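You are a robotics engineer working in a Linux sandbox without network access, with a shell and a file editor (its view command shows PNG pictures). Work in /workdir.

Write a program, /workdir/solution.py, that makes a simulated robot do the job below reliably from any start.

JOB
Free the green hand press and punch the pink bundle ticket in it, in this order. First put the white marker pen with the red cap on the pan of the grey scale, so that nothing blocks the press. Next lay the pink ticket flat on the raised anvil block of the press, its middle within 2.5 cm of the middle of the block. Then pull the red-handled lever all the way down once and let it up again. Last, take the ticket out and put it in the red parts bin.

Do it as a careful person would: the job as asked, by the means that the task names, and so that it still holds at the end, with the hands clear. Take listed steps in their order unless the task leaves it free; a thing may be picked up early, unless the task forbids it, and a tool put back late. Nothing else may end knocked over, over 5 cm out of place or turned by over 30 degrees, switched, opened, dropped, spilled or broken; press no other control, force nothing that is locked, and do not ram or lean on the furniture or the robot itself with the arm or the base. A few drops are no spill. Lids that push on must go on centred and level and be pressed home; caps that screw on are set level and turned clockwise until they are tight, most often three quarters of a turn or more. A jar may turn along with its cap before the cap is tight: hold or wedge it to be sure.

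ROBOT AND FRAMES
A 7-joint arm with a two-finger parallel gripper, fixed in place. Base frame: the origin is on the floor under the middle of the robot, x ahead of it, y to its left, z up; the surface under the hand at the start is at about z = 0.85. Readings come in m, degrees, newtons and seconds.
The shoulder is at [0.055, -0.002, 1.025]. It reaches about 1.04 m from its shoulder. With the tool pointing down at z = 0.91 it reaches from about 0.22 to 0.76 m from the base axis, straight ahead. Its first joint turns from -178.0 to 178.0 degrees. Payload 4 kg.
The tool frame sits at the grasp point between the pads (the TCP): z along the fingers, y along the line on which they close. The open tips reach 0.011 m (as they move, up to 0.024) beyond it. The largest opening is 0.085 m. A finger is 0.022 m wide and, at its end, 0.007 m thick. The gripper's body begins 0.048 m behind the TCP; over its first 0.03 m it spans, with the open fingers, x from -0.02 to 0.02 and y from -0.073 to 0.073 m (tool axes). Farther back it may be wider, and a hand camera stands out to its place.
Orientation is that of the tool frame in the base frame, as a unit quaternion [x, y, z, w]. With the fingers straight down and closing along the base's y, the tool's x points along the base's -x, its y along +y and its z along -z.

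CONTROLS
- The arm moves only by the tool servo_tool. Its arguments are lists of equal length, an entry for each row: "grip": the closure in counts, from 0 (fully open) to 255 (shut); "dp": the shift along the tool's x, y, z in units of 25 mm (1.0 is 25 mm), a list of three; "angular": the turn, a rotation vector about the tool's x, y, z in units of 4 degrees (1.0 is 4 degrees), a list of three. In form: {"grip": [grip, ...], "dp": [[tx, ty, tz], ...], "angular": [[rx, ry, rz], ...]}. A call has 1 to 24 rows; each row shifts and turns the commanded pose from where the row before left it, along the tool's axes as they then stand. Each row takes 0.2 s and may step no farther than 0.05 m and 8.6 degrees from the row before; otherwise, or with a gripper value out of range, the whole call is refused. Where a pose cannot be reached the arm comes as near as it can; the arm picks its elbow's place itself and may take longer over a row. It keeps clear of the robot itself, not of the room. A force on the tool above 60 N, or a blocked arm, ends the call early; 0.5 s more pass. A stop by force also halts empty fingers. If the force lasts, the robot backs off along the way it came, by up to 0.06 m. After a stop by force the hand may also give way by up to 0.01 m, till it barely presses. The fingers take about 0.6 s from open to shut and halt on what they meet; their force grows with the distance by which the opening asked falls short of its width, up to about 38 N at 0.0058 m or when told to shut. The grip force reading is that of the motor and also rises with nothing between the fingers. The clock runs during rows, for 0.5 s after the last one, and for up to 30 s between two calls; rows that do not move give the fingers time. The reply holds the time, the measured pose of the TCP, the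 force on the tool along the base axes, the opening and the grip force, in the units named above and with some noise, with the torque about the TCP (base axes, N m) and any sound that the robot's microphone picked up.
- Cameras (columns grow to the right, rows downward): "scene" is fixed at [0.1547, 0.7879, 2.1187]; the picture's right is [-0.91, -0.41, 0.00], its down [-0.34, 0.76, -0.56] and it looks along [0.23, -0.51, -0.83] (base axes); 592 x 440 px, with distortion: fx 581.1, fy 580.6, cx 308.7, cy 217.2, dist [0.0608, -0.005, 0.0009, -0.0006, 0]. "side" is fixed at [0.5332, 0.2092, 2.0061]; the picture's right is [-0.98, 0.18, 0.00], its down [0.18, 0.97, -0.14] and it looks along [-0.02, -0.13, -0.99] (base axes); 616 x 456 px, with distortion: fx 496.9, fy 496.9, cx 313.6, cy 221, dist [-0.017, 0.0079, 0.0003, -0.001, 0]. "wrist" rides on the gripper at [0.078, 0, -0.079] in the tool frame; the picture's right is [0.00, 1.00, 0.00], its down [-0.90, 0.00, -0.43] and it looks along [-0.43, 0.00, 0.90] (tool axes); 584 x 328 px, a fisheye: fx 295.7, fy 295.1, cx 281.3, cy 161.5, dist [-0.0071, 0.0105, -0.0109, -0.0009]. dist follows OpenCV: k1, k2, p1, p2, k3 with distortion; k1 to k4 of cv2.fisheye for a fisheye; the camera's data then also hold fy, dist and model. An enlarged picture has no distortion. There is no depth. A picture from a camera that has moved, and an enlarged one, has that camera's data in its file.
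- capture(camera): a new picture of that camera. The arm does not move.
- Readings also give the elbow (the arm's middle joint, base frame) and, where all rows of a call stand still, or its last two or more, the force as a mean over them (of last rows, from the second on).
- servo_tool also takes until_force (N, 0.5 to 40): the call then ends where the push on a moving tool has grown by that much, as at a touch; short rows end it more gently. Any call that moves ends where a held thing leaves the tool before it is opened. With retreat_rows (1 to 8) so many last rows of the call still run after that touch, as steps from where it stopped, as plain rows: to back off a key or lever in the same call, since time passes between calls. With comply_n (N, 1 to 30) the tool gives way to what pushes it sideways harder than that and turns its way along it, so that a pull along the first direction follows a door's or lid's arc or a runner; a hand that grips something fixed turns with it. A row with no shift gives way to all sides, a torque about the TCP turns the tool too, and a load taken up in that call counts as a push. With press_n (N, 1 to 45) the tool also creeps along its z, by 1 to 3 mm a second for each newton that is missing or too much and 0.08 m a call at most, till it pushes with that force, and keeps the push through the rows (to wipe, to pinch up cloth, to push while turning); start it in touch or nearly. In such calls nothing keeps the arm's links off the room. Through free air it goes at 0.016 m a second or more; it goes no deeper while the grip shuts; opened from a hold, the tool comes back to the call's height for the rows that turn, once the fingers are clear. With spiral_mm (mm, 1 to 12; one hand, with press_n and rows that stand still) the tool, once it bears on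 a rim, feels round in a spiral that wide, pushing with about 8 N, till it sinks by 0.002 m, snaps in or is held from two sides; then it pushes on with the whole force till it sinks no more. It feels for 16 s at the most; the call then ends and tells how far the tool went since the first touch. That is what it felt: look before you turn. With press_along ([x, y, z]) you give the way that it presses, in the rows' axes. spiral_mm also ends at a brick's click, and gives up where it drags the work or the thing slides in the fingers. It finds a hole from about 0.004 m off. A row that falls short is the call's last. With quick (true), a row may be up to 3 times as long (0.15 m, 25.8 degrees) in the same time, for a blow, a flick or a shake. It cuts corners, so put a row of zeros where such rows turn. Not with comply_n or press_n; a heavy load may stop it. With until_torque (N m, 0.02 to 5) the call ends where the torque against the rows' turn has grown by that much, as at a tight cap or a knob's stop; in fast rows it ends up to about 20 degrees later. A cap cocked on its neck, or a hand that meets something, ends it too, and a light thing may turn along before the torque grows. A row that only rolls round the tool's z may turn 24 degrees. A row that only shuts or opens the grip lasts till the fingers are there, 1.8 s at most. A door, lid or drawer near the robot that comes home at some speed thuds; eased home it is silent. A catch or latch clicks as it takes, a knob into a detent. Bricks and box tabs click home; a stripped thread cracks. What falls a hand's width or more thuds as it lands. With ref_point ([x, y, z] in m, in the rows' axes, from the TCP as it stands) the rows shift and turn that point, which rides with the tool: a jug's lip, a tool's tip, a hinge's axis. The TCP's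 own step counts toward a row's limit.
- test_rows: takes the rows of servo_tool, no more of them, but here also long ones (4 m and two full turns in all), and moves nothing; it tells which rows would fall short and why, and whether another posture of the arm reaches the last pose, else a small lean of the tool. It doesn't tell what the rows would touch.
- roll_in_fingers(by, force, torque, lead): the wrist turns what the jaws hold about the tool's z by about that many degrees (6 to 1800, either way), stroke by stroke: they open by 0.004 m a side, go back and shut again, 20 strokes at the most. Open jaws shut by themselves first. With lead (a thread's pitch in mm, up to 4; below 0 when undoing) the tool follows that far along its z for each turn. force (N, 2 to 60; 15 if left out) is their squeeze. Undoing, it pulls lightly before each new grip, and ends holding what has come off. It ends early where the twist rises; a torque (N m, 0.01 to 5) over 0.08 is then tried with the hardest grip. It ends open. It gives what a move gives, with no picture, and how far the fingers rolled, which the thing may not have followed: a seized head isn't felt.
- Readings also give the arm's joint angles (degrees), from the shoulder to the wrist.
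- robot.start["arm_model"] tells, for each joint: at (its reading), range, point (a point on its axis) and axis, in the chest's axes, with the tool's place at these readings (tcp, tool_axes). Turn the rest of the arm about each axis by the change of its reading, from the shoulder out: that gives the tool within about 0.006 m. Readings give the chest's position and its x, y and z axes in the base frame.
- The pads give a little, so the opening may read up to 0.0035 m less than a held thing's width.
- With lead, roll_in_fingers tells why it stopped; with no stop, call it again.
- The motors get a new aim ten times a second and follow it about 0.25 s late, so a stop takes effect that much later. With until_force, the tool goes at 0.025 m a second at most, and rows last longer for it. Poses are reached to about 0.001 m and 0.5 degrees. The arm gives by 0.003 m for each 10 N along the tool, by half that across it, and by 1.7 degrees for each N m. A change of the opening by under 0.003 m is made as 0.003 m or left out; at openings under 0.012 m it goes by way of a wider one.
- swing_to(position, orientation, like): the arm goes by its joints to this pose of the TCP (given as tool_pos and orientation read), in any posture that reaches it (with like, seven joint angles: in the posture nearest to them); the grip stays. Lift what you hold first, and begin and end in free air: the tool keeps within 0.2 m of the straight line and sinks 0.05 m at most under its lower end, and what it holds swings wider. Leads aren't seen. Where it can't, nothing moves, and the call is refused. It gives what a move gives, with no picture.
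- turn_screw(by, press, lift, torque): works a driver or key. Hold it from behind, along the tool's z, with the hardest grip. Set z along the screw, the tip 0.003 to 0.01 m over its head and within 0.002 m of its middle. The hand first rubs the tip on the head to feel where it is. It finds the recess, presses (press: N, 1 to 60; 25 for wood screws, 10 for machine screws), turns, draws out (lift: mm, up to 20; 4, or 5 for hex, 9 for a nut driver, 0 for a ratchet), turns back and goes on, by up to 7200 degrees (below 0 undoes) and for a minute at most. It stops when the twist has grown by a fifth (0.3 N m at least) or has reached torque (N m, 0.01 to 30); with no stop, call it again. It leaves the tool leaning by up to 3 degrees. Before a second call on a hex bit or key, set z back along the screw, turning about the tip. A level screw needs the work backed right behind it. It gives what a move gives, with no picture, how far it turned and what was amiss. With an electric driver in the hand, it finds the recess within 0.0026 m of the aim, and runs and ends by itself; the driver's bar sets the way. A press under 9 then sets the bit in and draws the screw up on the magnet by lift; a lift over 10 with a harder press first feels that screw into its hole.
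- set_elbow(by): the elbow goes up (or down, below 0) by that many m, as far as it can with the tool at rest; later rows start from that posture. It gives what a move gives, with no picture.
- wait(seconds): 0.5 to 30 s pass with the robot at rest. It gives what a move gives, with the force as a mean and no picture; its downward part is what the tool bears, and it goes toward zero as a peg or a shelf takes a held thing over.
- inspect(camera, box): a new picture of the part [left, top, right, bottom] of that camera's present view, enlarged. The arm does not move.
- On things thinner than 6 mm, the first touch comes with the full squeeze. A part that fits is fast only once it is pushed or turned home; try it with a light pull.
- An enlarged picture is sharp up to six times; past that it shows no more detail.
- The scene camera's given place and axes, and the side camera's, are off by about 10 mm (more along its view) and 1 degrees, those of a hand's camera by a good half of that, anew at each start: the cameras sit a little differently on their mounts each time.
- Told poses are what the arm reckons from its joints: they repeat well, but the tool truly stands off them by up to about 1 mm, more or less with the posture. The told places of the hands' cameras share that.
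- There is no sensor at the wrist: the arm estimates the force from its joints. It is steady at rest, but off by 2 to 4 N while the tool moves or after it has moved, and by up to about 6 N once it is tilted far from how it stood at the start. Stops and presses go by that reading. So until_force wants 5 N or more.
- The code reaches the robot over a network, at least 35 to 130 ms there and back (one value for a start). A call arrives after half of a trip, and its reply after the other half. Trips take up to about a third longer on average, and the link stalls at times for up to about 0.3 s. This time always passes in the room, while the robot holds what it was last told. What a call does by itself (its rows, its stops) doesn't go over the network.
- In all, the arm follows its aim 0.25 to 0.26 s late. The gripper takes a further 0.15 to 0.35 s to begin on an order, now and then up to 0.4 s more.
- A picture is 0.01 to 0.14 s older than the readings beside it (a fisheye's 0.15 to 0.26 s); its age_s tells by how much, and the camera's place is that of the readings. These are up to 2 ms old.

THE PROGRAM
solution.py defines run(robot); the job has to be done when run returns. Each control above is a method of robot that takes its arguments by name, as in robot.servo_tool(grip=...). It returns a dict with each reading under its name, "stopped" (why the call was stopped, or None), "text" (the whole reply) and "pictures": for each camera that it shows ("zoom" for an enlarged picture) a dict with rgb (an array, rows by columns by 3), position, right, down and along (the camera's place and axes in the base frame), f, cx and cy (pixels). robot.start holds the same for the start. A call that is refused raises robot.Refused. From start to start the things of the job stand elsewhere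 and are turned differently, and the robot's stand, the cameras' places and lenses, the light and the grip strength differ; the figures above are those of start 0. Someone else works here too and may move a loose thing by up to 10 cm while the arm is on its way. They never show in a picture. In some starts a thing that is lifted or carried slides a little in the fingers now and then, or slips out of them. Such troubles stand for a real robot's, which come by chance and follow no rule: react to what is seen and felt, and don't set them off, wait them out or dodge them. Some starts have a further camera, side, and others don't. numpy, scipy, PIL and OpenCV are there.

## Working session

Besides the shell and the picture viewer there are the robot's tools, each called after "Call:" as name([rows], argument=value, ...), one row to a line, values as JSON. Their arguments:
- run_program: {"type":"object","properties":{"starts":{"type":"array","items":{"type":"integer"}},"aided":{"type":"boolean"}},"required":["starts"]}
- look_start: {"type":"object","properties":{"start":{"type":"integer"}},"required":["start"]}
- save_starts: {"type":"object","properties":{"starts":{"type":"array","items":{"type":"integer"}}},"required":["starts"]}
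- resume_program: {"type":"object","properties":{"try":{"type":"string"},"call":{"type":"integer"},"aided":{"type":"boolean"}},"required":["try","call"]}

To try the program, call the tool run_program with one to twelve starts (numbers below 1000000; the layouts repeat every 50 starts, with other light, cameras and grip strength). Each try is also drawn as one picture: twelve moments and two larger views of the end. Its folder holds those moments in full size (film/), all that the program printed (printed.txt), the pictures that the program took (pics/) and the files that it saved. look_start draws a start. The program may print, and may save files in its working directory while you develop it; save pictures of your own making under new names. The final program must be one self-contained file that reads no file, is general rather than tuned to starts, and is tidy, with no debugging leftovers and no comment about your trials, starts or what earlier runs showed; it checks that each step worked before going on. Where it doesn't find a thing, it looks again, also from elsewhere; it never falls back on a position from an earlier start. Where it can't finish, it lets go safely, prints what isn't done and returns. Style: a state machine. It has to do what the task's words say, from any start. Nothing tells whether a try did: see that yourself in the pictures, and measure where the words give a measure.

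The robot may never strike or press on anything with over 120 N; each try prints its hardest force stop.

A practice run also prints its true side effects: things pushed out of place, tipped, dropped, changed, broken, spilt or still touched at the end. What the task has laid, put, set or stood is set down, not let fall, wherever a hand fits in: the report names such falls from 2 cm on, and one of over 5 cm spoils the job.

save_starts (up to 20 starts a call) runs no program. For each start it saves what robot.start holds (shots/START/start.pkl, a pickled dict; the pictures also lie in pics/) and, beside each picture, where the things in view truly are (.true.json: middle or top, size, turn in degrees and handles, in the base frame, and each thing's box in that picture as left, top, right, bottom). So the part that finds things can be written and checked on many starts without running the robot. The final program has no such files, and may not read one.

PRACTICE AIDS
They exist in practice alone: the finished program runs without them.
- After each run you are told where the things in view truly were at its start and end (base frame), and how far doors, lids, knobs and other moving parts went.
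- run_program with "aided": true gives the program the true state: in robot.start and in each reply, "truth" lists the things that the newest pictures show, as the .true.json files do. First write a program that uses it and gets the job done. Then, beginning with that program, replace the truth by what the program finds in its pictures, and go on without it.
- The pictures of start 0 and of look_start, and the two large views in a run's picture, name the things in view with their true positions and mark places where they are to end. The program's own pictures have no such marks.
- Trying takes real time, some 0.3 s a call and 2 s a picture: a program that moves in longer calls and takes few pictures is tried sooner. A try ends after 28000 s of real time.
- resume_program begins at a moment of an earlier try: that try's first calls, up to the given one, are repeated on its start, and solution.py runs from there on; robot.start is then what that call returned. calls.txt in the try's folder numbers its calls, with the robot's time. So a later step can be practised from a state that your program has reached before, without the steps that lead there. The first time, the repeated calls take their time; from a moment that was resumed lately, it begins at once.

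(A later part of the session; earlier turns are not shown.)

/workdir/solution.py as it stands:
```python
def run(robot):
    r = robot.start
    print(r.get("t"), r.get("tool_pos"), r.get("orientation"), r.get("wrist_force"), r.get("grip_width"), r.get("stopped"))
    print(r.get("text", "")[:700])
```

```bash
cd /workdir && sed -n 1451,1520p dev/final_v2.py; grep -n "def track" -A25 dev/final_v2.py
```

```text
    def over(self, spot, flip, opening=0.0):
        """Tool pose with the fingertips on a level spot.

        The hand leans toward the shoulder to reach far, and away from the lever and the bin;
        with open fingers it leans only so that both tips stay down.
        """
        def toward(point):
            return carry(inv(spot), point) * (1, 1, 0)

        reach = -toward(self.arm.shoulder)
        lean = unit(reach) * np.clip(190 * (np.linalg.norm(reach) - UPRIGHT_REACH), 0, 30)
        wall = carry(self.bin, np.clip(carry(inv(self.bin), spot[:3, 3]), *BIN_BLOCK))
        for berth in toward([carry(self.press, LEVER_TIP), wall]):
            lean += unit(berth) * 190 * max(BERTH - np.linalg.norm(berth), 0)
        return (spot @ turn(np.cross(lean, Z) * (opening == 0, 1, 0), 1) @ turn(X, 180)
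                @ turn(Z, flip) @ shift(-fingertip(opening) * Z))

    def drag(self, start, stop, flip):
        """One drag: by shut fingers, or by wide open ones if the ticket has to turn.

        The ticket lags behind the fingertips, so they begin behind its middle and go a little
        farther than it should. Open fingers sit so that their knuckles keep off things.
        Tells whether the ticket still lay under the fingertips when they came down.
        """
        change = (inv(self.pose_at(start)) @ self.pose_at(stop))[:2, 3]
        spin = stop[2] - start[2]
        opening = 0.08 if abs(spin) > 3.5 else 0.0
        slack, most = TICKET_HALF - (0.018, opening / 2 + 0.014), np.array([0.003, 0.003, 8])
        seat = -0.25 * change
        if opening:
            knuckles = carry(np.array([level(*start), level(*stop)]), [-0.074 * Y, 0.074 * Y])
            right, left = self.bench.distance(knuckles).min(axis=0) - 0.012
            seat[1] = np.median([-right, seat[1], left])
        elif self.bench.inside(stop) < 0.04:
            seat[1] = min(seat[1], -0.015 * np.cos(np.radians(stop[2])))
        lead = np.clip((0.1, 0.1, 0.3) * np.array([*change, spin]), -most, most)
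        seat = shift(*np.clip(seat, -slack, slack), TICKET_THICKNESS)
        down = self.over(self.pose_at(start) @ seat, flip, opening)
        end = self.over(self.pose_at(stop) @ level(*lead, 0) @ seat, flip, opening)
        self.arm.opening = opening
        self.arm.move(shift(0.04 * Z) @ down)
        self.way_out = [shift(0.06 * Z) @ down]
        self.arm.move(shift(0.012 * Z) @ down, step=0.012)
        if not self.arm.touch(shift(-0.008 * Z) @ down):
            raise Trouble("the fingertips did not meet the ticket")
        seen = self.track(start)
        moved = seen is None or np.any(np.abs(seen - start) > (0.008, 0.008, 6))
        if moved and not self.doubted_before(self.pose_at(start)):
            self.back_out()
            return False
        end = shift((self.arm.aim[2, 3] - down[2, 3]) * Z) @ end
        self.arm.follow([end], step=0.005 if opening else 0.008, degrees=3, settle=3,
                        press_n=6 if opening else 8, press_along=(-down[2, :3]).tolist())
        self.arm.aim, self.way_out = self.arm.pose, []
        self.arm.move(shift(0.032 * Z) @ self.arm.pose, slack=0.02)
        self.arm.move(self.over(self.pose_at(stop, 0.05), flip), slack=0.02)
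        return True

    def pinch_ticket(self):
        """Gets a finger under an overhanging end; shutting tips the ticket about its far edge."""
        on_anvil = self.ticket[2, 3] > BENCH_Z + ANVIL_TOP / 2
        ticket = self.pose_at(self.place_of(self.ticket), self.ticket[2, 3] - BENCH_Z)
        routines, holds, preferences = [], [], []
        for end, inset in product((1, -1), (0.009, 0.006, 0.003)):
            tcp = PINCH_DEPTH - fingertip(0) - TICKET_HALF[0], end * (TICKET_HALF[1] - inset), 0
            holds.append(inv(frame(tcp, X, -end * Y)))
            tool = tipped(ticket) @ inv(holds[-1])
            near = shift(carry(ticket, (-0.055, 0.005 * end, 0)) - ticket[:3, 3]) @ tool
            hover = shift(carry(ticket, (-0.085, 0.015 * end, 0.08)) - ticket[:3, 3]) @ tool
            routines.append([hover, near, tool])
1184:    def track(self, place):
1185-        """Looks from where the hand is: the ticket's place on the bench near that one, or None."""
1186-        picture = self.eyes.take()
1187-        spot, score = TICKET.search([picture], self.pose_at(place)[:3, 3], 0.06, ON_BENCH)
1188-        fit = TICKET.fit([picture], spot @ ON_BENCH, LEVEL)
1189-        if score < 0.3 or not TICKET.convinces(fit):
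1190-            return None
1191-        seen = self.place_of(fit.pose)
1192-        seen[2] = place[2] + wrap(seen[2] - place[2])
1193-        return seen
1194-
1195-    def in_bin(self, point, margin=0.0):
1196-        limits = (*BIN_HALF - margin, BIN_HEIGHT - 0.025)
1197-        return self.bin is not None and np.all(np.abs(carry(inv(self.bin), point)) < limits)
1198-
1199-    def on_pan(self, pen):
1200-        return np.abs(carry(inv(self.scale), pen[:3, 3]) - PAN_MIDDLE)[:2].max() < PAN_HALF - 0.03
1201-
1202-    # ------------------------------------------------------------ holding
1203-
1204-    def close_on(self, shape, in_hand, balls, widths, rows=2):
1205-        """Shuts the fingers and makes sure that they hold something of the expected width."""
1206-        self.arm.grip(0.0, rows)
1207-        if not widths[0] < self.arm.width < widths[1]:
1208-            raise Trouble(f"the fingers did not get the {shape.name}")
1209-        self.held, self.in_hand = shape, in_hand
```

Call:
resume_program(try="047_start1001", call=150)

```text
start 1001: the program ran to its end; ended at 267 s after 0 calls; force stops 1, the hardest at 60 N; side effects: none; picture: runs/052_start1001/film.png
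truly, at the start (base frame, m): marker pen middle [0.523, 0.379, 0.907], turned 1.0 degrees; bench scale pan top [0.394, 0.02, 0.868], turned -90.0 degrees; bundle ticket middle [0.299, 0.308, 0.851], turned 90.0 degrees; snap press anvil top [0.541, 0.38, 0.89], turned -90.0 degrees; snap press lever middle [0.532, 0.38, 1.046], turned to -55.0 degrees (shut -55.0, open 0.0); packed bin middle [0.613, -0.03, 0.912], turned 90.0 degrees; bench scale middle [0.376, 0.02, 0.859], turned -90.0 degrees; bench scale tare button middle [0.29, -0.035, 0.869], slid to -0.0 (shut 0.0, open 0.002); zero key middle [0.562, 0.156, 0.897], slid to -0.0 (shut 0.0, open 0.005); sealer arm middle [0.556, -0.286, 0.985], turned to -16.0 degrees (shut -16.0, open 0.0); poly bag middle [0.349, -0.24, 0.85], its own corners [[0.276, -0.19, 0.85], [0.276, -0.29, 0.851], [0.416, -0.29, 0.85], [0.416, -0.19, 0.85]], 100% lying open; leather tab middle [0.376, 0.22, 0.852], turned -90.0 degrees; count key middle [0.562, 0.199, 0.897], slid to -0.0 (shut 0.0, open 0.005); tally counter middle [0.556, 0.18, 0.871], turned -90.0 degrees; bag sealer middle [0.556, -0.32, 0.9], turned -90.0 degrees
truly, at the end (base frame, m): marker pen middle [0.391, 0.022, 0.877], turned -45.0 degrees; bench scale pan top [0.394, 0.02, 0.868], turned -90.0 degrees; bundle ticket middle [0.382, 0.326, 0.851], turned 2.0 degrees; snap press anvil top [0.541, 0.38, 0.89], turned -90.0 degrees; snap press lever middle [0.532, 0.38, 1.046], turned to -55.0 degrees (shut -55.0, open 0.0); packed bin middle [0.613, -0.03, 0.912], turned 90.0 degrees; leather tab middle [0.376, 0.22, 0.852], turned -90.0 degrees; count key middle [0.562, 0.199, 0.897], slid to -0.0 (shut 0.0, open 0.005); zero key middle [0.562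, 0.156, 0.897], slid to -0.0 (shut 0.0, open 0.005); tally counter middle [0.556, 0.18, 0.871], turned -90.0 degrees; bench scale middle [0.376, 0.02, 0.859], turned -90.0 degrees; bench scale tare button middle [0.29, -0.035, 0.869], slid to -0.0 (shut 0.0, open 0.002); parts scoop middle [0.736, 0.16, 0.871], turned -90.0 degrees
truly, parts that move: snap press lever turns from -55 (shut) to 0 (open) degrees: -55 at the start, -55 to -55 on the way, -55 at the end; bench scale tare button slides from 0 (shut) to 2 (open) mm: -0 at the start, -0 to -0 on the way, -0 at the end; zero key slides from 0 (shut) to 5 (open) mm: -0 at the start, -0 to -0 on the way, -0 at the end; sealer arm turns from -16 (shut) to 0 (open) degrees: -16 at the start, -16 to -16 on the way, -16 at the end; count key slides from 0 (shut) to 5 (open) mm: -0 at the start, -0 to -0 on the way, -0 at the end; second left drawer unit drawer slides from 0 (shut) to 475 (open) mm: 0 at the start, 0 to 0 on the way, 0 at the end
267.1 [0.3811, 0.2917, 1.0702] [0.689, 0.69, 0.159, -0.157] [-0.4, 1.1, 0.0] 0.0853 None
t: 267.1
tool_pos: [0.3811, 0.2917, 1.0702]
orientation: [0.689, 0.69, 0.159, -0.157]
wrist_force: [-0.4, 1.1, 0.0]
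torque: [-0.29, 0.16, 0.07]
grip_width: 0.0853
finger_force: 0.0
joint angles: [20.4, 7.9, -6.4, 99.3, -24.8, 62.8, 73.0]
elbow: [0.116, 0.0148, 1.442]
joints allow a turn about the tool's z of: [250.0, -100.0]
chest position: [-0.0001, 0.0002, 1.0248]
chest axes: [[1.0, 0.0, 0.0], [0.0, 1.0, 0.0], [0.0, 0.0, 1.0]]
stops so far: 1, the hardest at 60 N
```

Call:
resume_program(try="047_start1001", call=143)

```text
start 1001: the program ran to its end; ended at 258 s after 0 calls; force stops 1, the hardest at 60 N; side effects: ticket is still touched; picture: runs/053_start1001/film.png
truly, at the start (base frame, m): marker pen middle [0.523, 0.379, 0.907], turned 1.0 degrees; bench scale pan top [0.394, 0.02, 0.868], turned -90.0 degrees; bundle ticket middle [0.299, 0.308, 0.851], turned 90.0 degrees; snap press anvil top [0.541, 0.38, 0.89], turned -90.0 degrees; snap press lever middle [0.532, 0.38, 1.046], turned to -55.0 degrees (shut -55.0, open 0.0); packed bin middle [0.613, -0.03, 0.912], turned 90.0 degrees; bench scale middle [0.376, 0.02, 0.859], turned -90.0 degrees; bench scale tare button middle [0.29, -0.035, 0.869], slid to -0.0 (shut 0.0, open 0.002); zero key middle [0.562, 0.156, 0.897], slid to -0.0 (shut 0.0, open 0.005); sealer arm middle [0.556, -0.286, 0.985], turned to -16.0 degrees (shut -16.0, open 0.0); poly bag middle [0.349, -0.24, 0.85], its own corners [[0.276, -0.19, 0.85], [0.276, -0.29, 0.851], [0.416, -0.29, 0.85], [0.416, -0.19, 0.85]], 100% lying open; leather tab middle [0.376, 0.22, 0.852], turned -90.0 degrees; count key middle [0.562, 0.199, 0.897], slid to -0.0 (shut 0.0, open 0.005); tally counter middle [0.556, 0.18, 0.871], turned -90.0 degrees; bag sealer middle [0.556, -0.32, 0.9], turned -90.0 degrees
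truly, at the end (base frame, m): marker pen middle [0.391, 0.022, 0.877], turned -45.0 degrees; bench scale pan top [0.394, 0.02, 0.868], turned -90.0 degrees; bundle ticket middle [0.382, 0.326, 0.851], turned 2.0 degrees; snap press anvil top [0.541, 0.38, 0.89], turned -90.0 degrees; snap press lever middle [0.532, 0.38, 1.046], turned to -55.0 degrees (shut -55.0, open 0.0); packed bin middle [0.613, -0.03, 0.912], turned 90.0 degrees; count key middle [0.562, 0.199, 0.897], slid to -0.0 (shut 0.0, open 0.005); tally counter middle [0.556, 0.18, 0.871], turned -90.0 degrees; zero key middle [0.562, 0.156, 0.897], slid to -0.0 (shut 0.0, open 0.005); bench scale middle [0.376, 0.02, 0.859], turned -90.0 degrees; second left drawer unit drawer middle [0.463, 0.149, 0.585], slid to 0.0 (shut 0.0, open 0.475); bench scale tare button middle [0.29, -0.035, 0.869], slid to -0.0 (shut 0.0, open 0.002); parts scoop middle [0.736, 0.16, 0.871], turned -90.0 degrees
truly, parts that move: snap press lever turns from -55 (shut) to 0 (open) degrees: -55 at the start, -55 to -55 on the way, -55 at the end; bench scale tare button slides from 0 (shut) to 2 (open) mm: -0 at the start, -0 to -0 on the way, -0 at the end; zero key slides from 0 (shut) to 5 (open) mm: -0 at the start, -0 to -0 on the way, -0 at the end; sealer arm turns from -16 (shut) to 0 (open) degrees: -16 at the start, -16 to -16 on the way, -16 at the end; count key slides from 0 (shut) to 5 (open) mm: -0 at the start, -0 to -0 on the way, -0 at the end; second left drawer unit drawer slides from 0 (shut) to 475 (open) mm: 0 at the start, 0 to 0 on the way, 0 at the end
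258.4 [0.3917, 0.3083, 0.8764] [0.69, 0.724, 0.004, 0.001] [0.6, -0.8, -1.1] 0.0 stopped in row 5: the force on the tool passed its limit at 60 N (the readings are from after the stop); the commanded pose is now the measured one
t: 258.4
tool_pos: [0.3917, 0.3083, 0.8764]
orientation: [0.69, 0.724, 0.004, 0.001]
wrist_force: [0.6, -0.8, -1.1]
torque: [0.13, 0.12, 0.02]
grip_width: 0.0
finger_force: 15.4
joint angles: [41.5, 30.1, -1.9, 100.2, 1.3, 49.2, 48.7]
elbow: [0.221, 0.1348, 1.389]
joints allow a turn about the tool's z of: [280.0, -180.0]
chest position: [-0.0001, 0.0002, 1.0248]
chest axes: [[1.0, 0.0, 0.0], [0.0, 1.0, 0.0], [0.0, 0.0, 1.0]]
stops so far: 1, the hardest at 60 N
stopped in row 5: the force on the tool passed its limit at 60 N (the readings are from after the stop); the commanded pose is now the measured one
```

```bash
cd /workdir && cp dev/final_v2.py solution.py && md5sum solution.py && ls runs | sed 's/.*_start//' | sort -n | uniq | tr '\n' ' '; echo; ls runs/053_start1001 runs/053_start1001/film; ls dev | tr '\n' ' '
```

```text
a31b28895d12be1521161711326f367c  solution.py
0 1 2 3 4 5 6 7 8 9 10 11 12 13 14 15 16 17 18 19 20 21 22 23 24 25 26 27 28 29 30 31 32 33 34 35 36 37 38 39 40 41 42 43 44 45 46 47 48 49 50 51 52 53 54 55 56 57 58 59 60 61 62 63 64 65 66 67 68 69 70 71 72 73 74 75 76 77 78 79 80 81 82 83 84 85 86 87 88 89 104 107 111 115 120 122 126 128 133 137 1001 1006 1012 1019 1023 1026 1031 1038 1041 1049 
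runs/053_start1001:
calls.txt
film
film.png
printed.txt
solution.py

runs/053_start1001/film:
00_237s.png
01_237s.png
02_237s.png
03_250s.png
04_250s.png
05_250s.png
06_250s.png
07_250s.png
08_250s.png
09_258s.png
10_258s.png
11_258s.png
allmock.sh anvil.py binroom.py brief.py bt.sh cam.py carry.py data.py drops.py drops2.py e1.py e2.py e3.py e4.py e5.py e6.py e7.py ends.py final_v1.py final_v2.py giveup.py grid.py head.py hook.py kin.py lib.py lint.py m1.png m2.png mock.py mont.py old_job.py old_truth.py pendrops.py rec.py res56.py sum.py t1.py t2.py t3.py t4.py t5.py t6.py t7.py t8.py t9.py tab.py turns.py vis.py 
```

View /workdir/runs/053_start1001/film.png

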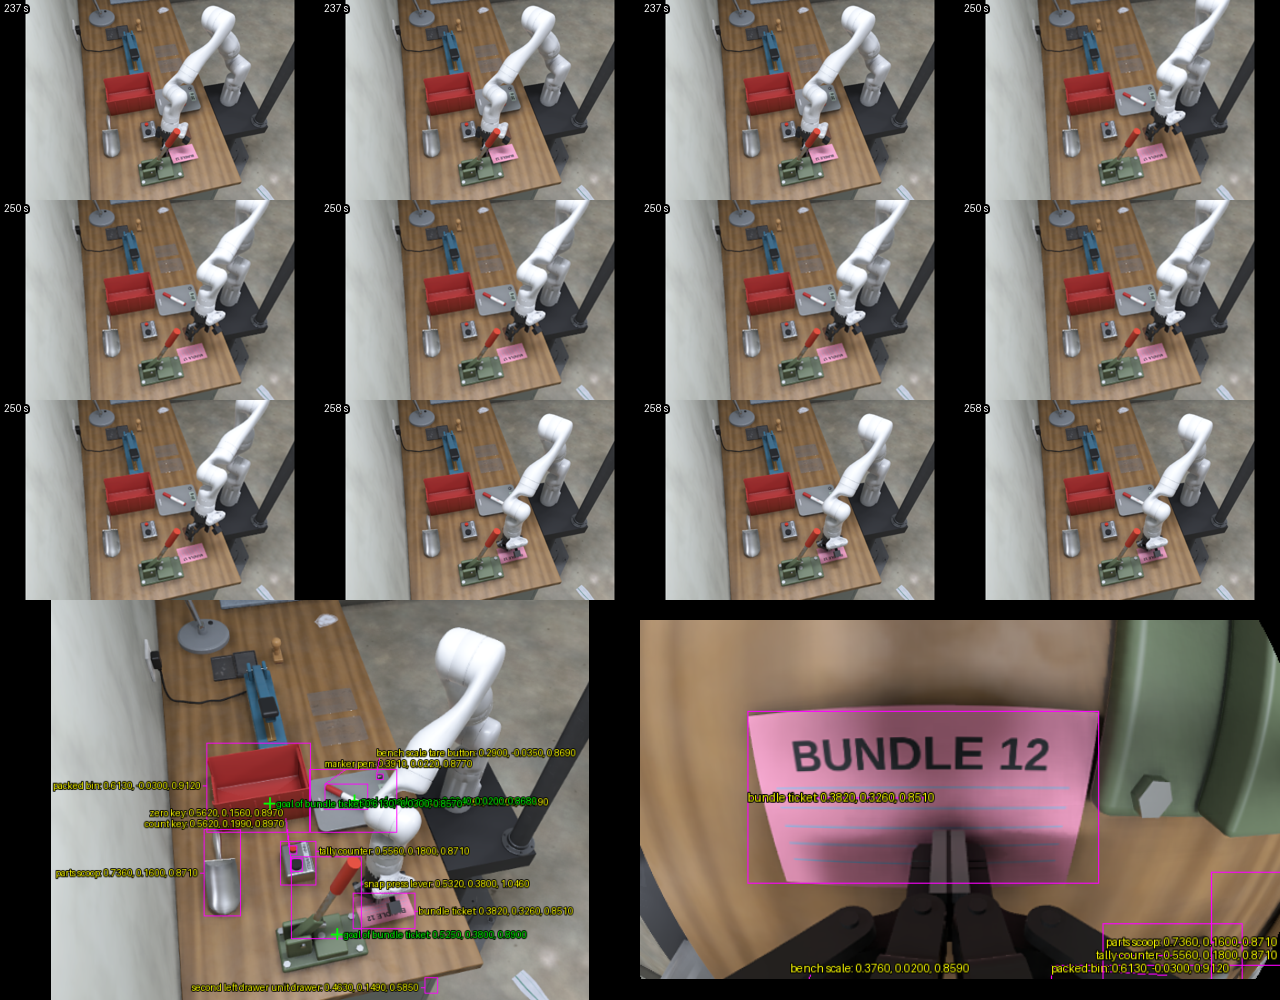

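Call:
run_program(starts=[2003,2008,2014,2017,2022,2028,2033,2036,2044,2047])

```text
start 2003: the program ran to its end; ended at 270 s after 141 calls; force stops 0; side effects: none; picture: runs/054_start2003/film.png
truly, at the start (base frame, m): marker pen middle [0.523, 0.379, 0.907], turned 1.0 degrees; bench scale pan top [0.394, 0.02, 0.868], turned -90.0 degrees; bundle ticket middle [0.305, 0.281, 0.851], turned 90.0 degrees; snap press anvil top [0.541, 0.38, 0.89], turned -90.0 degrees; snap press lever middle [0.532, 0.38, 1.046], turned to -55.0 degrees (shut -55.0, open 0.0); packed bin middle [0.74, -0.207, 0.912], turned 176.0 degrees; bench scale middle [0.376, 0.02, 0.859], turned -90.0 degrees; bench scale tare button middle [0.29, -0.035, 0.869], slid to -0.0 (shut 0.0, open 0.002); sealer arm middle [0.556, -0.286, 0.985], turned to -16.0 degrees (shut -16.0, open 0.0); poly bag middle [0.349, -0.24, 0.85], its own corners [[0.276, -0.19, 0.85], [0.276, -0.29, 0.851], [0.416, -0.29, 0.85], [0.416, -0.19, 0.85]], 100% lying open; zero key middle [0.562, 0.156, 0.897], slid to -0.0 (shut 0.0, open 0.005); leather tab middle [0.376, 0.22, 0.852], turned -90.0 degrees; count key middle [0.562, 0.199, 0.897], slid to -0.0 (shut 0.0, open 0.005); tally counter middle [0.556, 0.18, 0.871], turned -90.0 degrees; bag sealer middle [0.556, -0.32, 0.9], turned -90.0 degrees; poly bag middle [0.349, -0.365, 0.85], its own corners [[0.276, -0.315, 0.85], [0.276, -0.415, 0.851], [0.416, -0.415, 0.85], [0.416, -0.315, 0.85]], 100% lying open
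truly, at the end (base frame, m): 
truly, parts that move: snap press lever turns from -55 (shut) to 0 (open) degrees: -55 at the start, -55 to 0 on the way, -55 at the end; bench scale tare button slides from 0 (shut) to 2 (open) mm: -0 at the start, -0 to -0 on the way, -0 at the end; sealer arm turns from -16 (shut) to 0 (open) degrees: -16 at the start, -16 to -16 on the way, -16 at the end; zero key slides from 0 (shut) to 5 (open) mm: -0 at the start, -0 to -0 on the way, -0 at the end; count key slides from 0 (shut) to 5 (open) mm: -0 at the start, -0 to -0 on the way, -0 at the end; second left drawer unit drawer slides from 0 (shut) to 475 (open) mm: 0 at the start, 0 to 0 on the way, 0 at the end

start 2008: the program ran to its end; ended at 310 s after 165 calls; force stops 0; side effects: none; picture: runs/054_start2008/film.png
truly, at the start (base frame, m): marker pen middle [0.429, -0.473, 0.907], turned -89.0 degrees; bench scale pan top [0.07, -0.344, 0.868], turned 180.0 degrees; bundle ticket middle [0.361, -0.205, 0.851], turned 0.0 degrees; snap press anvil top [0.43, -0.491, 0.89], turned 180.0 degrees; snap press lever middle [0.43, -0.482, 1.046], turned to -55.0 degrees (shut -55.0, open 0.0); packed bin middle [0.02, -0.563, 0.912], turned 0.0 degrees; leather tab middle [0.27, -0.326, 0.852], turned -180.0 degrees
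truly, at the end (base frame, m): marker pen middle [0.069, -0.345, 0.878], turned 45.0 degrees; bench scale pan top [0.07, -0.344, 0.868], turned 180.0 degrees; bundle ticket middle [0.049, -0.561, 0.855], turned 90.0 degrees; snap press anvil top [0.43, -0.491, 0.89], turned 180.0 degrees; snap press lever middle [0.43, -0.482, 1.046], turned to -55.0 degrees (shut -55.0, open 0.0); packed bin middle [0.02, -0.563, 0.913], turned 0.0 degrees; bench scale middle [0.07, -0.326, 0.859], turned 180.0 degrees; bench scale tare button middle [0.015, -0.24, 0.869], slid to -0.0 (shut 0.0, open 0.002); zero key middle [0.206, -0.512, 0.897], slid to -0.0 (shut 0.0, open 0.005); count key middle [0.249, -0.512, 0.897], slid to -0.0 (shut 0.0, open 0.005); tally counter middle [0.23, -0.506, 0.871], turned 180.0 degrees; leather tab middle [0.27, -0.326, 0.852], turned -180.0 degrees; sealer arm middle [-0.236, -0.506, 0.985], turned to -16.0 degrees (shut -16.0, open 0.0); poly bag middle [-0.19, -0.299, 0.85], its own corners [[-0.14, -0.226, 0.85], [-0.24, -0.226, 0.851], [-0.24, -0.366, 0.85], [-0.14, -0.366, 0.85]], 100% lying open; parts scoop middle [0.21, -0.686, 0.871], turned 180.0 degrees; bag sealer middle [-0.27, -0.506, 0.9], turned 180.0 degrees
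truly, parts that move: snap press lever turns from -55 (shut) to 0 (open) degrees: -55 at the start, -55 to 0 on the way, -55 at the end; count key slides from 0 (shut) to 5 (open) mm: -0 at the start, -0 to -0 on the way, -0 at the end; zero key slides from 0 (shut) to 5 (open) mm: -0 at the start, -0 to -0 on the way, -0 at the end; top left drawer unit drawer slides from 0 (shut) to 475 (open) mm: 0 at the start, 0 to 0 on the way, 0 at the end; bench scale tare button slides from 0 (shut) to 2 (open) mm: -0 at the start, -0 to -0 on the way, -0 at the end; sealer arm turns from -16 (shut) to 0 (open) degrees: -16 at the start, -16 to -16 on the way, -16 at the end; second left drawer unit drawer slides from 0 (shut) to 475 (open) mm: 0 at the start, 0 to 0 on the way, 0 at the end
PLACE_PEN: what the hand held slipped out of the fingers

start 2014: the program ran to its end; ended at 274 s after 140 calls; force stops 0; side effects: none; picture: runs/054_start2014/film.png
truly, at the start (base frame, m): marker pen middle [0.523, 0.379, 0.907], turned 1.0 degrees; bench scale pan top [0.394, 0.02, 0.868], turned -90.0 degrees; bundle ticket middle [0.322, 0.328, 0.851], turned 90.0 degrees; snap press anvil top [0.541, 0.38, 0.89], turned -90.0 degrees; snap press lever middle [0.532, 0.38, 1.046], turned to -55.0 degrees (shut -55.0, open 0.0); packed bin middle [0.613, -0.03, 0.912], turned 90.0 degrees; bench scale middle [0.376, 0.02, 0.859], turned -90.0 degrees; bench scale tare button middle [0.29, -0.035, 0.869], slid to -0.0 (shut 0.0, open 0.002); zero key middle [0.562, 0.156, 0.897], slid to -0.0 (shut 0.0, open 0.005); sealer arm middle [0.556, -0.286, 0.985], turned to -16.0 degrees (shut -16.0, open 0.0); poly bag middle [0.349, -0.24, 0.85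], its own corners [[0.276, -0.19, 0.85], [0.276, -0.29, 0.851], [0.416, -0.29, 0.85], [0.416, -0.19, 0.85]], 100% lying open; leather tab middle [0.376, 0.22, 0.852], turned -90.0 degrees; count key middle [0.562, 0.199, 0.897], slid to -0.0 (shut 0.0, open 0.005); tally counter middle [0.556, 0.18, 0.871], turned -90.0 degrees; bag sealer middle [0.556, -0.32, 0.9], turned -90.0 degrees
truly, at the end (base frame, m): marker pen middle [0.389, 0.017, 0.876], turned -45.0 degrees; bench scale pan top [0.394, 0.02, 0.868], turned -90.0 degrees; bundle ticket middle [0.614, 0.0, 0.855], turned -180.0 degrees; snap press anvil top [0.541, 0.38, 0.89], turned -90.0 degrees; snap press lever middle [0.532, 0.38, 1.046], turned to -55.0 degrees (shut -55.0, open 0.0); packed bin middle [0.613, -0.03, 0.913], turned 90.0 degrees; bench scale middle [0.376, 0.02, 0.859], turned -90.0 degrees; bench scale tare button middle [0.29, -0.035, 0.869], slid to -0.0 (shut 0.0, open 0.002); zero key middle [0.562, 0.156, 0.897], slid to -0.0 (shut 0.0, open 0.005); leather tab middle [0.376, 0.22, 0.852], turned -90.0 degrees; count key middle [0.562, 0.199, 0.897], slid to -0.0 (shut 0.0, open 0.005); tally counter middle [0.556, 0.18, 0.871], turned -90.0 degrees; poly bag middle [0.349, -0.24, 0.85], its own corners [[0.276, -0.19, 0.85], [0.276, -0.29, 0.851], [0.416, -0.29, 0.85], [0.416, -0.19, 0.85]], 100% lying open; sealer arm middle [0.556, -0.286, 0.985], turned to -16.0 degrees (shut -16.0, open 0.0)
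truly, parts that move: snap press lever turns from -55 (shut) to 0 (open) degrees: -55 at the start, -55 to -0 on the way, -55 at the end; bench scale tare button slides from 0 (shut) to 2 (open) mm: -0 at the start, -0 to -0 on the way, -0 at the end; zero key slides from 0 (shut) to 5 (open) mm: -0 at the start, -0 to -0 on the way, -0 at the end; sealer arm turns from -16 (shut) to 0 (open) degrees: -16 at the start, -16 to -16 on the way, -16 at the end; count key slides from 0 (shut) to 5 (open) mm: -0 at the start, -0 to -0 on the way, -0 at the end

start 2017: the program ran to its end; ended at 259 s after 135 calls; force stops 0; side effects: none; picture: runs/054_start2017/film.png
truly, at the start (base frame, m): marker pen middle [0.523, 0.379, 0.907], turned 1.0 degrees; bench scale pan top [0.394, 0.02, 0.868], turned -90.0 degrees; bundle ticket middle [0.238, 0.333, 0.851], turned 90.0 degrees; snap press anvil top [0.541, 0.38, 0.89], turned -90.0 degrees; snap press lever middle [0.532, 0.38, 1.046], turned to -55.0 degrees (shut -55.0, open 0.0); packed bin middle [0.613, -0.03, 0.912], turned 90.0 degrees; bench scale middle [0.376, 0.02, 0.859], turned -90.0 degrees; bench scale tare button middle [0.29, -0.035, 0.869], slid to -0.0 (shut 0.0, open 0.002); zero key middle [0.562, 0.156, 0.897], slid to -0.0 (shut 0.0, open 0.005); leather tab middle [0.376, 0.22, 0.852], turned -90.0 degrees; sealer arm middle [0.556, -0.286, 0.985], turned to -16.0 degrees (shut -16.0, open 0.0); poly bag middle [0.349, -0.24, 0.85], its own corners [[0.276, -0.19, 0.85], [0.276, -0.29, 0.851], [0.416, -0.29, 0.85], [0.416, -0.19, 0.85]], 100% lying open; count key middle [0.562, 0.199, 0.897], slid to -0.0 (shut 0.0, open 0.005); tally counter middle [0.556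, 0.18, 0.871], turned -90.0 degrees; bag sealer middle [0.556, -0.32, 0.9], turned -90.0 degrees; top left drawer unit drawer middle [0.463, 0.149, 0.729], slid to 0.0 (shut 0.0, open 0.475)
truly, at the end (base frame, m): marker pen middle [0.391, 0.021, 0.877], turned -45.0 degrees; bench scale pan top [0.394, 0.02, 0.868], turned -90.0 degrees; bundle ticket middle [0.613, -0.001, 0.855], turned 180.0 degrees; snap press anvil top [0.541, 0.38, 0.89], turned -90.0 degrees; snap press lever middle [0.532, 0.38, 1.046], turned to -55.0 degrees (shut -55.0, open 0.0); packed bin middle [0.613, -0.03, 0.913], turned 90.0 degrees; bench scale middle [0.376, 0.02, 0.859], turned -90.0 degrees; bench scale tare button middle [0.29, -0.035, 0.869], slid to -0.0 (shut 0.0, open 0.002); zero key middle [0.562, 0.156, 0.897], slid to -0.0 (shut 0.0, open 0.005); leather tab middle [0.376, 0.22, 0.852], turned -90.0 degrees; count key middle [0.562, 0.199, 0.897], slid to -0.0 (shut 0.0, open 0.005); tally counter middle [0.556, 0.18, 0.871], turned -90.0 degrees; poly bag middle [0.349, -0.24, 0.85], its own corners [[0.276, -0.19, 0.85], [0.276, -0.29, 0.851], [0.416, -0.29, 0.85], [0.416, -0.19, 0.85]], 100% lying open; sealer arm middle [0.556, -0.286, 0.985], turned to -16.0 degrees (shut -16.0, open 0.0); top left drawer unit drawer middle [0.463, 0.149, 0.729], slid to 0.0 (shut 0.0, open 0.475)
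truly, parts that move: snap press lever turns from -55 (shut) to 0 (open) degrees: -55 at the start, -55 to -0 on the way, -55 at the end; bench scale tare button slides from 0 (shut) to 2 (open) mm: -0 at the start, -0 to -0 on the way, -0 at the end; zero key slides from 0 (shut) to 5 (open) mm: -0 at the start, -0 to -0 on the way, -0 at the end; sealer arm turns from -16 (shut) to 0 (open) degrees: -16 at the start, -16 to -16 on the way, -16 at the end; count key slides from 0 (shut) to 5 (open) mm: -0 at the start, -0 to -0 on the way, -0 at the end; top left drawer unit drawer slides from 0 (shut) to 475 (open) mm: 0 at the start, 0 to 0 on the way, 0 at the end; second left drawer unit drawer slides from 0 (shut) to 475 (open) mm: 0 at the start, 0 to 0 on the way, 0 at the end

start 2022: the program ran to its end; ended at 276 s after 132 calls; force stops 0; side effects: none; picture: runs/054_start2022/film.png
truly, at the start (base frame, m): marker pen middle [0.573, 0.379, 0.907], turned 1.0 degrees; bench scale pan top [0.444, 0.02, 0.868], turned -90.0 degrees; bundle ticket middle [0.428, 0.366, 0.851], turned 90.0 degrees; snap press anvil top [0.591, 0.38, 0.89], turned -90.0 degrees; snap press lever middle [0.582, 0.38, 1.046], turned to -55.0 degrees (shut -55.0, open 0.0); packed bin middle [0.763, -0.118, 0.912], turned -1.0 degrees; bench scale tare button middle [0.34, -0.035, 0.869], slid to -0.0 (shut 0.0, open 0.002); bench scale middle [0.426, 0.02, 0.859], turned -90.0 degrees; poly bag middle [0.399, -0.24, 0.85], its own corners [[0.326, -0.19, 0.85], [0.326, -0.29, 0.851], [0.466, -0.29, 0.85], [0.466, -0.19, 0.85]], 100% lying open; sealer arm middle [0.606, -0.286, 0.985], turned to -16.0 degrees (shut -16.0, open 0.0); leather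 tab middle [0.426, 0.22, 0.852], turned -90.0 degrees; zero key middle [0.612, 0.156, 0.897], slid to -0.0 (shut 0.0, open 0.005); count key middle [0.612, 0.199, 0.897], slid to -0.0 (shut 0.0, open 0.005); tally counter middle [0.606, 0.18, 0.871], turned -90.0 degrees; poly bag middle [0.399, -0.365, 0.85], its own corners [[0.326, -0.315, 0.85], [0.326, -0.415, 0.851], [0.466, -0.415, 0.85], [0.466, -0.315, 0.85]], 100% lying open; bag sealer middle [0.606, -0.32, 0.9], turned -90.0 degrees
truly, at the end (base frame, m): marker pen middle [0.446, 0.022, 0.877], turned -134.0 degrees; bench scale pan top [0.444, 0.02, 0.868], turned -90.0 degrees; bundle ticket middle [0.792, -0.113, 0.855], turned -90.0 degrees; snap press anvil top [0.591, 0.38, 0.89], turned -90.0 degrees; snap press lever middle [0.582, 0.38, 1.046], turned to -55.0 degrees (shut -55.0, open 0.0); packed bin middle [0.764, -0.118, 0.913], turned -1.0 degrees; bench scale middle [0.426, 0.02, 0.859], turned -90.0 degrees; bench scale tare button middle [0.34, -0.035, 0.869], slid to -0.0 (shut 0.0, open 0.002); zero key middle [0.612, 0.156, 0.897], slid to -0.0 (shut 0.0, open 0.005); leather tab middle [0.426, 0.22, 0.852], turned -90.0 degrees; poly bag middle [0.399, -0.24, 0.85], its own corners [[0.326, -0.19, 0.85], [0.326, -0.29, 0.851], [0.466, -0.29, 0.85], [0.466, -0.19, 0.85]], 100% lying open; count key middle [0.612, 0.199, 0.897], slid to -0.0 (shut 0.0, open 0.005); tally counter middle [0.606, 0.18, 0.871], turned -90.0 degrees; sealer arm middle [0.606, -0.286, 0.985], turned to -16.0 degrees (shut -16.0, open 0.0); bag sealer middle [0.606, -0.32, 0.9], turned -90.0 degrees; poly bag middle [0.399, -0.365, 0.85], its own corners [[0.326, -0.315, 0.85], [0.326, -0.415, 0.851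], [0.466, -0.415, 0.85], [0.466, -0.315, 0.85]], 100% lying open
truly, parts that move: snap press lever turns from -55 (shut) to 0 (open) degrees: -55 at the start, -55 to -0 on the way, -55 at the end; bench scale tare button slides from 0 (shut) to 2 (open) mm: -0 at the start, -0 to -0 on the way, -0 at the end; sealer arm turns from -16 (shut) to 0 (open) degrees: -16 at the start, -16 to -16 on the way, -16 at the end; zero key slides from 0 (shut) to 5 (open) mm: -0 at the start, -0 to -0 on the way, -0 at the end; count key slides from 0 (shut) to 5 (open) mm: -0 at the start, -0 to -0 on the way, -0 at the end

start 2028: the program ran to its end; ended at 1688 s after 1348 calls; force stops 0; side effects: none; picture: runs/054_start2028/film.png
truly, at the start (base frame, m): marker pen middle [0.523, 0.429, 0.907], turned 1.0 degrees; bench scale pan top [0.394, 0.07, 0.868], turned -90.0 degrees; bundle ticket middle [0.451, 0.251, 0.851], turned 90.0 degrees; snap press anvil top [0.541, 0.43, 0.89], turned -90.0 degrees; snap press lever middle [0.532, 0.43, 1.046], turned to -55.0 degrees (shut -55.0, open 0.0); packed bin middle [0.747, -0.119, 0.912], turned -4.0 degrees; bench scale tare button middle [0.29, 0.015, 0.869], slid to -0.0 (shut 0.0, open 0.002); bench scale middle [0.376, 0.07, 0.859], turned -90.0 degrees; sealer arm middle [0.556, -0.236, 0.985], turned to -16.0 degrees (shut -16.0, open 0.0); poly bag middle [0.349, -0.19, 0.85], its own corners [[0.276, -0.14, 0.85], [0.276, -0.24, 0.851], [0.416, -0.24, 0.85], [0.416, -0.14, 0.85]], 100% lying open; zero key middle [0.562, 0.206, 0.897], slid to -0.0 (shut 0.0, open 0.005); leather tab middle [0.376, 0.27, 0.852], turned -90.0 degrees; count key middle [0.562, 0.249, 0.897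], slid to -0.0 (shut 0.0, open 0.005); tally counter middle [0.556, 0.23, 0.871], turned -90.0 degrees; bag sealer middle [0.556, -0.27, 0.9], turned -90.0 degrees; poly bag middle [0.349, -0.315, 0.85], its own corners [[0.276, -0.265, 0.85], [0.276, -0.365, 0.851], [0.416, -0.365, 0.85], [0.416, -0.265, 0.85]], 100% lying open
truly, at the end (base frame, m): marker pen middle [0.397, 0.074, 0.877], turned -135.0 degrees; bench scale pan top [0.394, 0.07, 0.868], turned -90.0 degrees; bundle ticket middle [0.776, -0.113, 0.855], turned -94.0 degrees; snap press anvil top [0.541, 0.43, 0.89], turned -90.0 degrees; snap press lever middle [0.532, 0.43, 1.046], turned to -55.0 degrees (shut -55.0, open 0.0); packed bin middle [0.747, -0.119, 0.913], turned -4.0 degrees; bench scale middle [0.376, 0.07, 0.859], turned -90.0 degrees; bench scale tare button middle [0.29, 0.015, 0.869], slid to -0.0 (shut 0.0, open 0.002); zero key middle [0.562, 0.206, 0.897], slid to -0.0 (shut 0.0, open 0.005); leather tab middle [0.376, 0.27, 0.852], turned -90.0 degrees; count key middle [0.562, 0.249, 0.897], slid to -0.0 (shut 0.0, open 0.005); poly bag middle [0.349, -0.19, 0.85], its own corners [[0.276, -0.14, 0.85], [0.276, -0.24, 0.851], [0.416, -0.24, 0.85], [0.416, -0.14, 0.85]], 100% lying open; tally counter middle [0.556, 0.23, 0.871], turned -90.0 degrees; sealer arm middle [0.556, -0.236, 0.985], turned to -16.0 degrees (shut -16.0, open 0.0); bag sealer middle [0.556, -0.27, 0.9], turned -90.0 degrees; poly bag middle [0.349, -0.315, 0.85], its own corners [[0.276, -0.265, 0.85], [0.276, -0.365, 0.851], [0.416, -0.365, 0.85], [0.416, -0.265, 0.85]], 100% lying open
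truly, parts that move: snap press lever turns from -55 (shut) to 0 (open) degrees: -55 at the start, -55 to 0 on the way, -55 at the end; bench scale tare button slides from 0 (shut) to 2 (open) mm: -0 at the start, -0 to -0 on the way, -0 at the end; sealer arm turns from -16 (shut) to 0 (open) degrees: -16 at the start, -16 to -16 on the way, -16 at the end; zero key slides from 0 (shut) to 5 (open) mm: -0 at the start, -0 to -0 on the way, -0 at the end; count key slides from 0 (shut) to 5 (open) mm: -0 at the start, -0 to -0 on the way, -0 at the end
BIN_TICKET: what the hand held slipped out of the fingers
SLIDE_TICKET: the ticket does not slide to the edge
SLIDE_TICKET: the ticket does not slide to the edge
SLIDE_TICKET: the ticket does not slide to the edge

start 2033: the program ran to its end; ended at 255 s after 135 calls; force stops 0; side effects: none; picture: runs/054_start2033/film.png
truly, at the start (base frame, m): marker pen middle [0.638, -0.102, 0.907], turned -44.0 degrees; bench scale pan top [0.293, -0.264, 0.868], turned -135.0 degrees; bundle ticket middle [0.448, 0.096, 0.851], turned 45.0 degrees; snap press anvil top [0.651, -0.114, 0.89], turned -135.0 degrees; snap press lever middle [0.645, -0.108, 1.046], turned to -55.0 degrees (shut -55.0, open 0.0); packed bin middle [0.412, -0.455, 0.912], turned 45.0 degrees; leather tab middle [0.421, -0.11, 0.852], turned -135.0 degrees; count key middle [0.538, -0.257, 0.897], slid to -0.0 (shut 0.0, open 0.005); tally counter middle [0.52, -0.266, 0.871], turned -135.0 degrees; zero key middle [0.508, -0.287, 0.897], slid to -0.0 (shut 0.0, open 0.005)
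truly, at the end (base frame, m): 
truly, parts that move: snap press lever turns from -55 (shut) to 0 (open) degrees: -55 at the start, -55 to 0 on the way, -55 at the end; count key slides from 0 (shut) to 5 (open) mm: -0 at the start, -0 to -0 on the way, -0 at the end; zero key slides from 0 (shut) to 5 (open) mm: -0 at the start, -0 to -0 on the way, -0 at the end; bench scale tare button slides from 0 (shut) to 2 (open) mm: -0 at the start, -0 to -0 on the way, -0 at the end; sealer arm turns from -16 (shut) to 0 (open) degrees: -16 at the start, -16 to -16 on the way, -16 at the end; top left drawer unit drawer slides from 0 (shut) to 475 (open) mm: 0 at the start, 0 to 0 on the way, 0 at the end; second left drawer unit drawer slides from 0 (shut) to 475 (open) mm: 0 at the start, 0 to 0 on the way, 0 at the end

start 2036: the program ran to its end; ended at 278 s after 146 calls; force stops 0; side effects: none; picture: runs/054_start2036/film.png
truly, at the start (base frame, m): marker pen middle [0.523, 0.479, 0.907], turned 1.0 degrees; bench scale pan top [0.394, 0.12, 0.868], turned -90.0 degrees; bundle ticket middle [0.268, 0.317, 0.851], turned 90.0 degrees; snap press anvil top [0.541, 0.48, 0.89], turned -90.0 degrees; snap press lever middle [0.532, 0.48, 1.046], turned to -55.0 degrees (shut -55.0, open 0.0); packed bin middle [0.613, 0.07, 0.912], turned 90.0 degrees; bench scale tare button middle [0.29, 0.065, 0.869], slid to -0.0 (shut 0.0, open 0.002); bench scale middle [0.376, 0.12, 0.859], turned -90.0 degrees; sealer arm middle [0.556, -0.186, 0.985], turned to -16.0 degrees (shut -16.0, open 0.0); poly bag middle [0.349, -0.14, 0.85], its own corners [[0.276, -0.09, 0.85], [0.276, -0.19, 0.851], [0.416, -0.19, 0.85], [0.416, -0.09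, 0.85]], 100% lying open; zero key middle [0.562, 0.256, 0.897], slid to -0.0 (shut 0.0, open 0.005); bag sealer middle [0.556, -0.22, 0.9], turned -90.0 degrees; leather tab middle [0.376, 0.32, 0.852], turned -90.0 degrees; count key middle [0.562, 0.299, 0.897], slid to -0.0 (shut 0.0, open 0.005); tally counter middle [0.556, 0.28, 0.871], turned -90.0 degrees; poly bag middle [0.349, -0.265, 0.85], its own corners [[0.276, -0.215, 0.85], [0.276, -0.315, 0.851], [0.416, -0.315, 0.85], [0.416, -0.215, 0.85]], 100% lying open
truly, at the end (base frame, m): marker pen middle [0.393, 0.12, 0.878], turned -45.0 degrees; bench scale pan top [0.394, 0.12, 0.868], turned -90.0 degrees; bundle ticket middle [0.615, 0.099, 0.855], turned 180.0 degrees; snap press anvil top [0.541, 0.48, 0.89], turned -90.0 degrees; snap press lever middle [0.532, 0.48, 1.046], turned to -55.0 degrees (shut -55.0, open 0.0); packed bin middle [0.613, 0.07, 0.913], turned 90.0 degrees; bench scale middle [0.376, 0.12, 0.859], turned -90.0 degrees; bench scale tare button middle [0.29, 0.065, 0.869], slid to -0.0 (shut 0.0, open 0.002); zero key middle [0.562, 0.256, 0.897], slid to -0.0 (shut 0.0, open 0.005); leather tab middle [0.376, 0.32, 0.852], turned -90.0 degrees; count key middle [0.562, 0.299, 0.897], slid to -0.0 (shut 0.0, open 0.005); tally counter middle [0.556, 0.28, 0.871], turned -90.0 degrees; poly bag middle [0.349, -0.14, 0.85], its own corners [[0.276, -0.09, 0.85], [0.276, -0.19, 0.851], [0.416, -0.19, 0.85], [0.416, -0.09, 0.85]], 100% lying open; sealer arm middle [0.556, -0.186, 0.985], turned to -16.0 degrees (shut -16.0, open 0.0)
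truly, parts that move: snap press lever turns from -55 (shut) to 0 (open) degrees: -55 at the start, -55 to 0 on the way, -55 at the end; bench scale tare button slides from 0 (shut) to 2 (open) mm: -0 at the start, -0 to -0 on the way, -0 at the end; sealer arm turns from -16 (shut) to 0 (open) degrees: -16 at the start, -16 to -16 on the way, -16 at the end; zero key slides from 0 (shut) to 5 (open) mm: -0 at the start, -0 to -0 on the way, -0 at the end; count key slides from 0 (shut) to 5 (open) mm: -0 at the start, -0 to -0 on the way, -0 at the end; second left drawer unit drawer slides from 0 (shut) to 475 (open) mm: 0 at the start, 0 to 0 on the way, 0 at the end; top left drawer unit drawer slides from 0 (shut) to 475 (open) mm: 0 at the start, 0 to 0 on the way, 0 at the end

start 2044: the program ran to its end; ended at 278 s after 139 calls; force stops 0; side effects: none; picture: runs/054_start2044/film.png
truly, at the start (base frame, m): marker pen middle [0.523, 0.379, 0.907], turned 1.0 degrees; bench scale pan top [0.394, 0.02, 0.868], turned -90.0 degrees; bundle ticket middle [0.396, 0.385, 0.851], turned 90.0 degrees; snap press anvil top [0.541, 0.38, 0.89], turned -90.0 degrees; snap press lever middle [0.532, 0.38, 1.046], turned to -55.0 degrees (shut -55.0, open 0.0); packed bin middle [0.694, -0.223, 0.912], turned -4.0 degrees; bench scale middle [0.376, 0.02, 0.859], turned -90.0 degrees; bench scale tare button middle [0.29, -0.035, 0.869], slid to -0.0 (shut 0.0, open 0.002); sealer arm middle [0.556, -0.286, 0.985], turned to -16.0 degrees (shut -16.0, open 0.0); zero key middle [0.562, 0.156, 0.897], slid to -0.0 (shut 0.0, open 0.005); poly bag middle [0.349, -0.24, 0.85], its own corners [[0.276, -0.19, 0.85], [0.276, -0.29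, 0.851], [0.416, -0.29, 0.85], [0.416, -0.19, 0.85]], 100% lying open; leather tab middle [0.376, 0.22, 0.852], turned -90.0 degrees; count key middle [0.562, 0.199, 0.897], slid to -0.0 (shut 0.0, open 0.005); tally counter middle [0.556, 0.18, 0.871], turned -90.0 degrees; bag sealer middle [0.556, -0.32, 0.9], turned -90.0 degrees; poly bag middle [0.349, -0.365, 0.85], its own corners [[0.276, -0.315, 0.85], [0.276, -0.415, 0.851], [0.416, -0.415, 0.85], [0.416, -0.315, 0.85]], 100% lying open
truly, at the end (base frame, m): marker pen middle [0.396, 0.023, 0.877], turned -135.0 degrees; bench scale pan top [0.394, 0.02, 0.868], turned -90.0 degrees; bundle ticket middle [0.723, -0.218, 0.855], turned -92.0 degrees; snap press anvil top [0.541, 0.38, 0.89], turned -90.0 degrees; snap press lever middle [0.532, 0.38, 1.046], turned to -55.0 degrees (shut -55.0, open 0.0); packed bin middle [0.695, -0.223, 0.913], turned -4.0 degrees; bench scale middle [0.376, 0.02, 0.859], turned -90.0 degrees; bench scale tare button middle [0.29, -0.035, 0.869], slid to -0.0 (shut 0.0, open 0.002); zero key middle [0.562, 0.156, 0.897], slid to -0.0 (shut 0.0, open 0.005); leather tab middle [0.376, 0.22, 0.852], turned -90.0 degrees; count key middle [0.562, 0.199, 0.897], slid to -0.0 (shut 0.0, open 0.005); poly bag middle [0.349, -0.24, 0.85], its own corners [[0.276, -0.19, 0.85], [0.276, -0.29, 0.851], [0.416, -0.29, 0.85], [0.416, -0.19, 0.85]], 100% lying open; tally counter middle [0.556, 0.18, 0.871], turned -90.0 degrees; sealer arm middle [0.556, -0.286, 0.985], turned to -16.0 degrees (shut -16.0, open 0.0); bag sealer middle [0.556, -0.32, 0.9], turned -90.0 degrees; poly bag middle [0.349, -0.365, 0.85], its own corners [[0.276, -0.315, 0.85], [0.276, -0.415, 0.851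], [0.416, -0.415, 0.85], [0.416, -0.315, 0.85]], 100% lying open
truly, parts that move: snap press lever turns from -55 (shut) to 0 (open) degrees: -55 at the start, -55 to 0 on the way, -55 at the end; bench scale tare button slides from 0 (shut) to 2 (open) mm: -0 at the start, -0 to -0 on the way, -0 at the end; sealer arm turns from -16 (shut) to 0 (open) degrees: -16 at the start, -16 to -16 on the way, -16 at the end; zero key slides from 0 (shut) to 5 (open) mm: -0 at the start, -0 to -0 on the way, -0 at the end; count key slides from 0 (shut) to 5 (open) mm: -0 at the start, -0 to -0 on the way, -0 at the end

start 2047: the program ran to its end; ended at 248 s after 130 calls; force stops 0; side effects: none; picture: runs/054_start2047/film.png
truly, at the start (base frame, m): marker pen middle [0.523, 0.329, 0.907], turned 1.0 degrees; bench scale pan top [0.394, -0.03, 0.868], turned -90.0 degrees; bundle ticket middle [0.277, 0.367, 0.851], turned 90.0 degrees; snap press anvil top [0.541, 0.33, 0.89], turned -90.0 degrees; snap press lever middle [0.532, 0.33, 1.046], turned to -55.0 degrees (shut -55.0, open 0.0); packed bin middle [0.613, -0.08, 0.912], turned 90.0 degrees; bench scale middle [0.376, -0.03, 0.859], turned -90.0 degrees; bench scale tare button middle [0.29, -0.085, 0.869], slid to -0.0 (shut 0.0, open 0.002); zero key middle [0.562, 0.106, 0.897], slid to -0.0 (shut 0.0, open 0.005); leather tab middle [0.376, 0.17, 0.852], turned -90.0 degrees; count key middle [0.562, 0.149, 0.897], slid to -0.0 (shut 0.0, open 0.005); tally counter middle [0.556, 0.13, 0.871], turned -90.0 degrees; poly bag middle [0.349, -0.29, 0.85], its own corners [[0.276, -0.24, 0.85], [0.276, -0.34, 0.851], [0.416, -0.34, 0.85], [0.416, -0.24, 0.85]],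 100% lying open; sealer arm middle [0.556, -0.336, 0.985], turned to -16.0 degrees (shut -16.0, open 0.0); top left drawer unit drawer middle [0.463, 0.099, 0.729], slid to 0.0 (shut 0.0, open 0.475)
truly, at the end (base frame, m): marker pen middle [0.39, -0.028, 0.877], turned -45.0 degrees; bench scale pan top [0.394, -0.03, 0.868], turned -90.0 degrees; bundle ticket middle [0.613, -0.053, 0.855], turned 178.0 degrees; snap press anvil top [0.541, 0.33, 0.89], turned -90.0 degrees; snap press lever middle [0.532, 0.33, 1.046], turned to -55.0 degrees (shut -55.0, open 0.0); packed bin middle [0.613, -0.08, 0.913], turned 90.0 degrees; bench scale middle [0.376, -0.03, 0.859], turned -90.0 degrees; bench scale tare button middle [0.29, -0.085, 0.869], slid to -0.0 (shut 0.0, open 0.002); zero key middle [0.562, 0.106, 0.897], slid to -0.0 (shut 0.0, open 0.005); leather tab middle [0.376, 0.17, 0.852], turned -90.0 degrees; count key middle [0.562, 0.149, 0.897], slid to -0.0 (shut 0.0, open 0.005); tally counter middle [0.556, 0.13, 0.871], turned -90.0 degrees; poly bag middle [0.349, -0.29, 0.85], its own corners [[0.276, -0.24, 0.85], [0.276, -0.34, 0.851], [0.416, -0.34, 0.85], [0.416, -0.24, 0.85]], 100% lying open; sealer arm middle [0.556, -0.336, 0.985], turned to -16.0 degrees (shut -16.0, open 0.0); top left drawer unit drawer middle [0.463, 0.099, 0.729], slid to 0.0 (shut 0.0, open 0.475)
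truly, parts that move: snap press lever turns from -55 (shut) to 0 (open) degrees: -55 at the start, -55 to 0 on the way, -55 at the end; bench scale tare button slides from 0 (shut) to 2 (open) mm: -0 at the start, -0 to -0 on the way, -0 at the end; zero key slides from 0 (shut) to 5 (open) mm: -0 at the start, -0 to -0 on the way, -0 at the end; count key slides from 0 (shut) to 5 (open) mm: -0 at the start, -0 to -0 on the way, -0 at the end; sealer arm turns from -16 (shut) to 0 (open) degrees: -16 at the start, -16 to -16 on the way, -16 at the end; top left drawer unit drawer slides from 0 (shut) to 475 (open) mm: 0 at the start, 0 to 0 on the way, 0 at the end; second left drawer unit drawer slides from 0 (shut) to 475 (open) mm: 0 at the start, 0 to 0 on the way, 0 at the end
```

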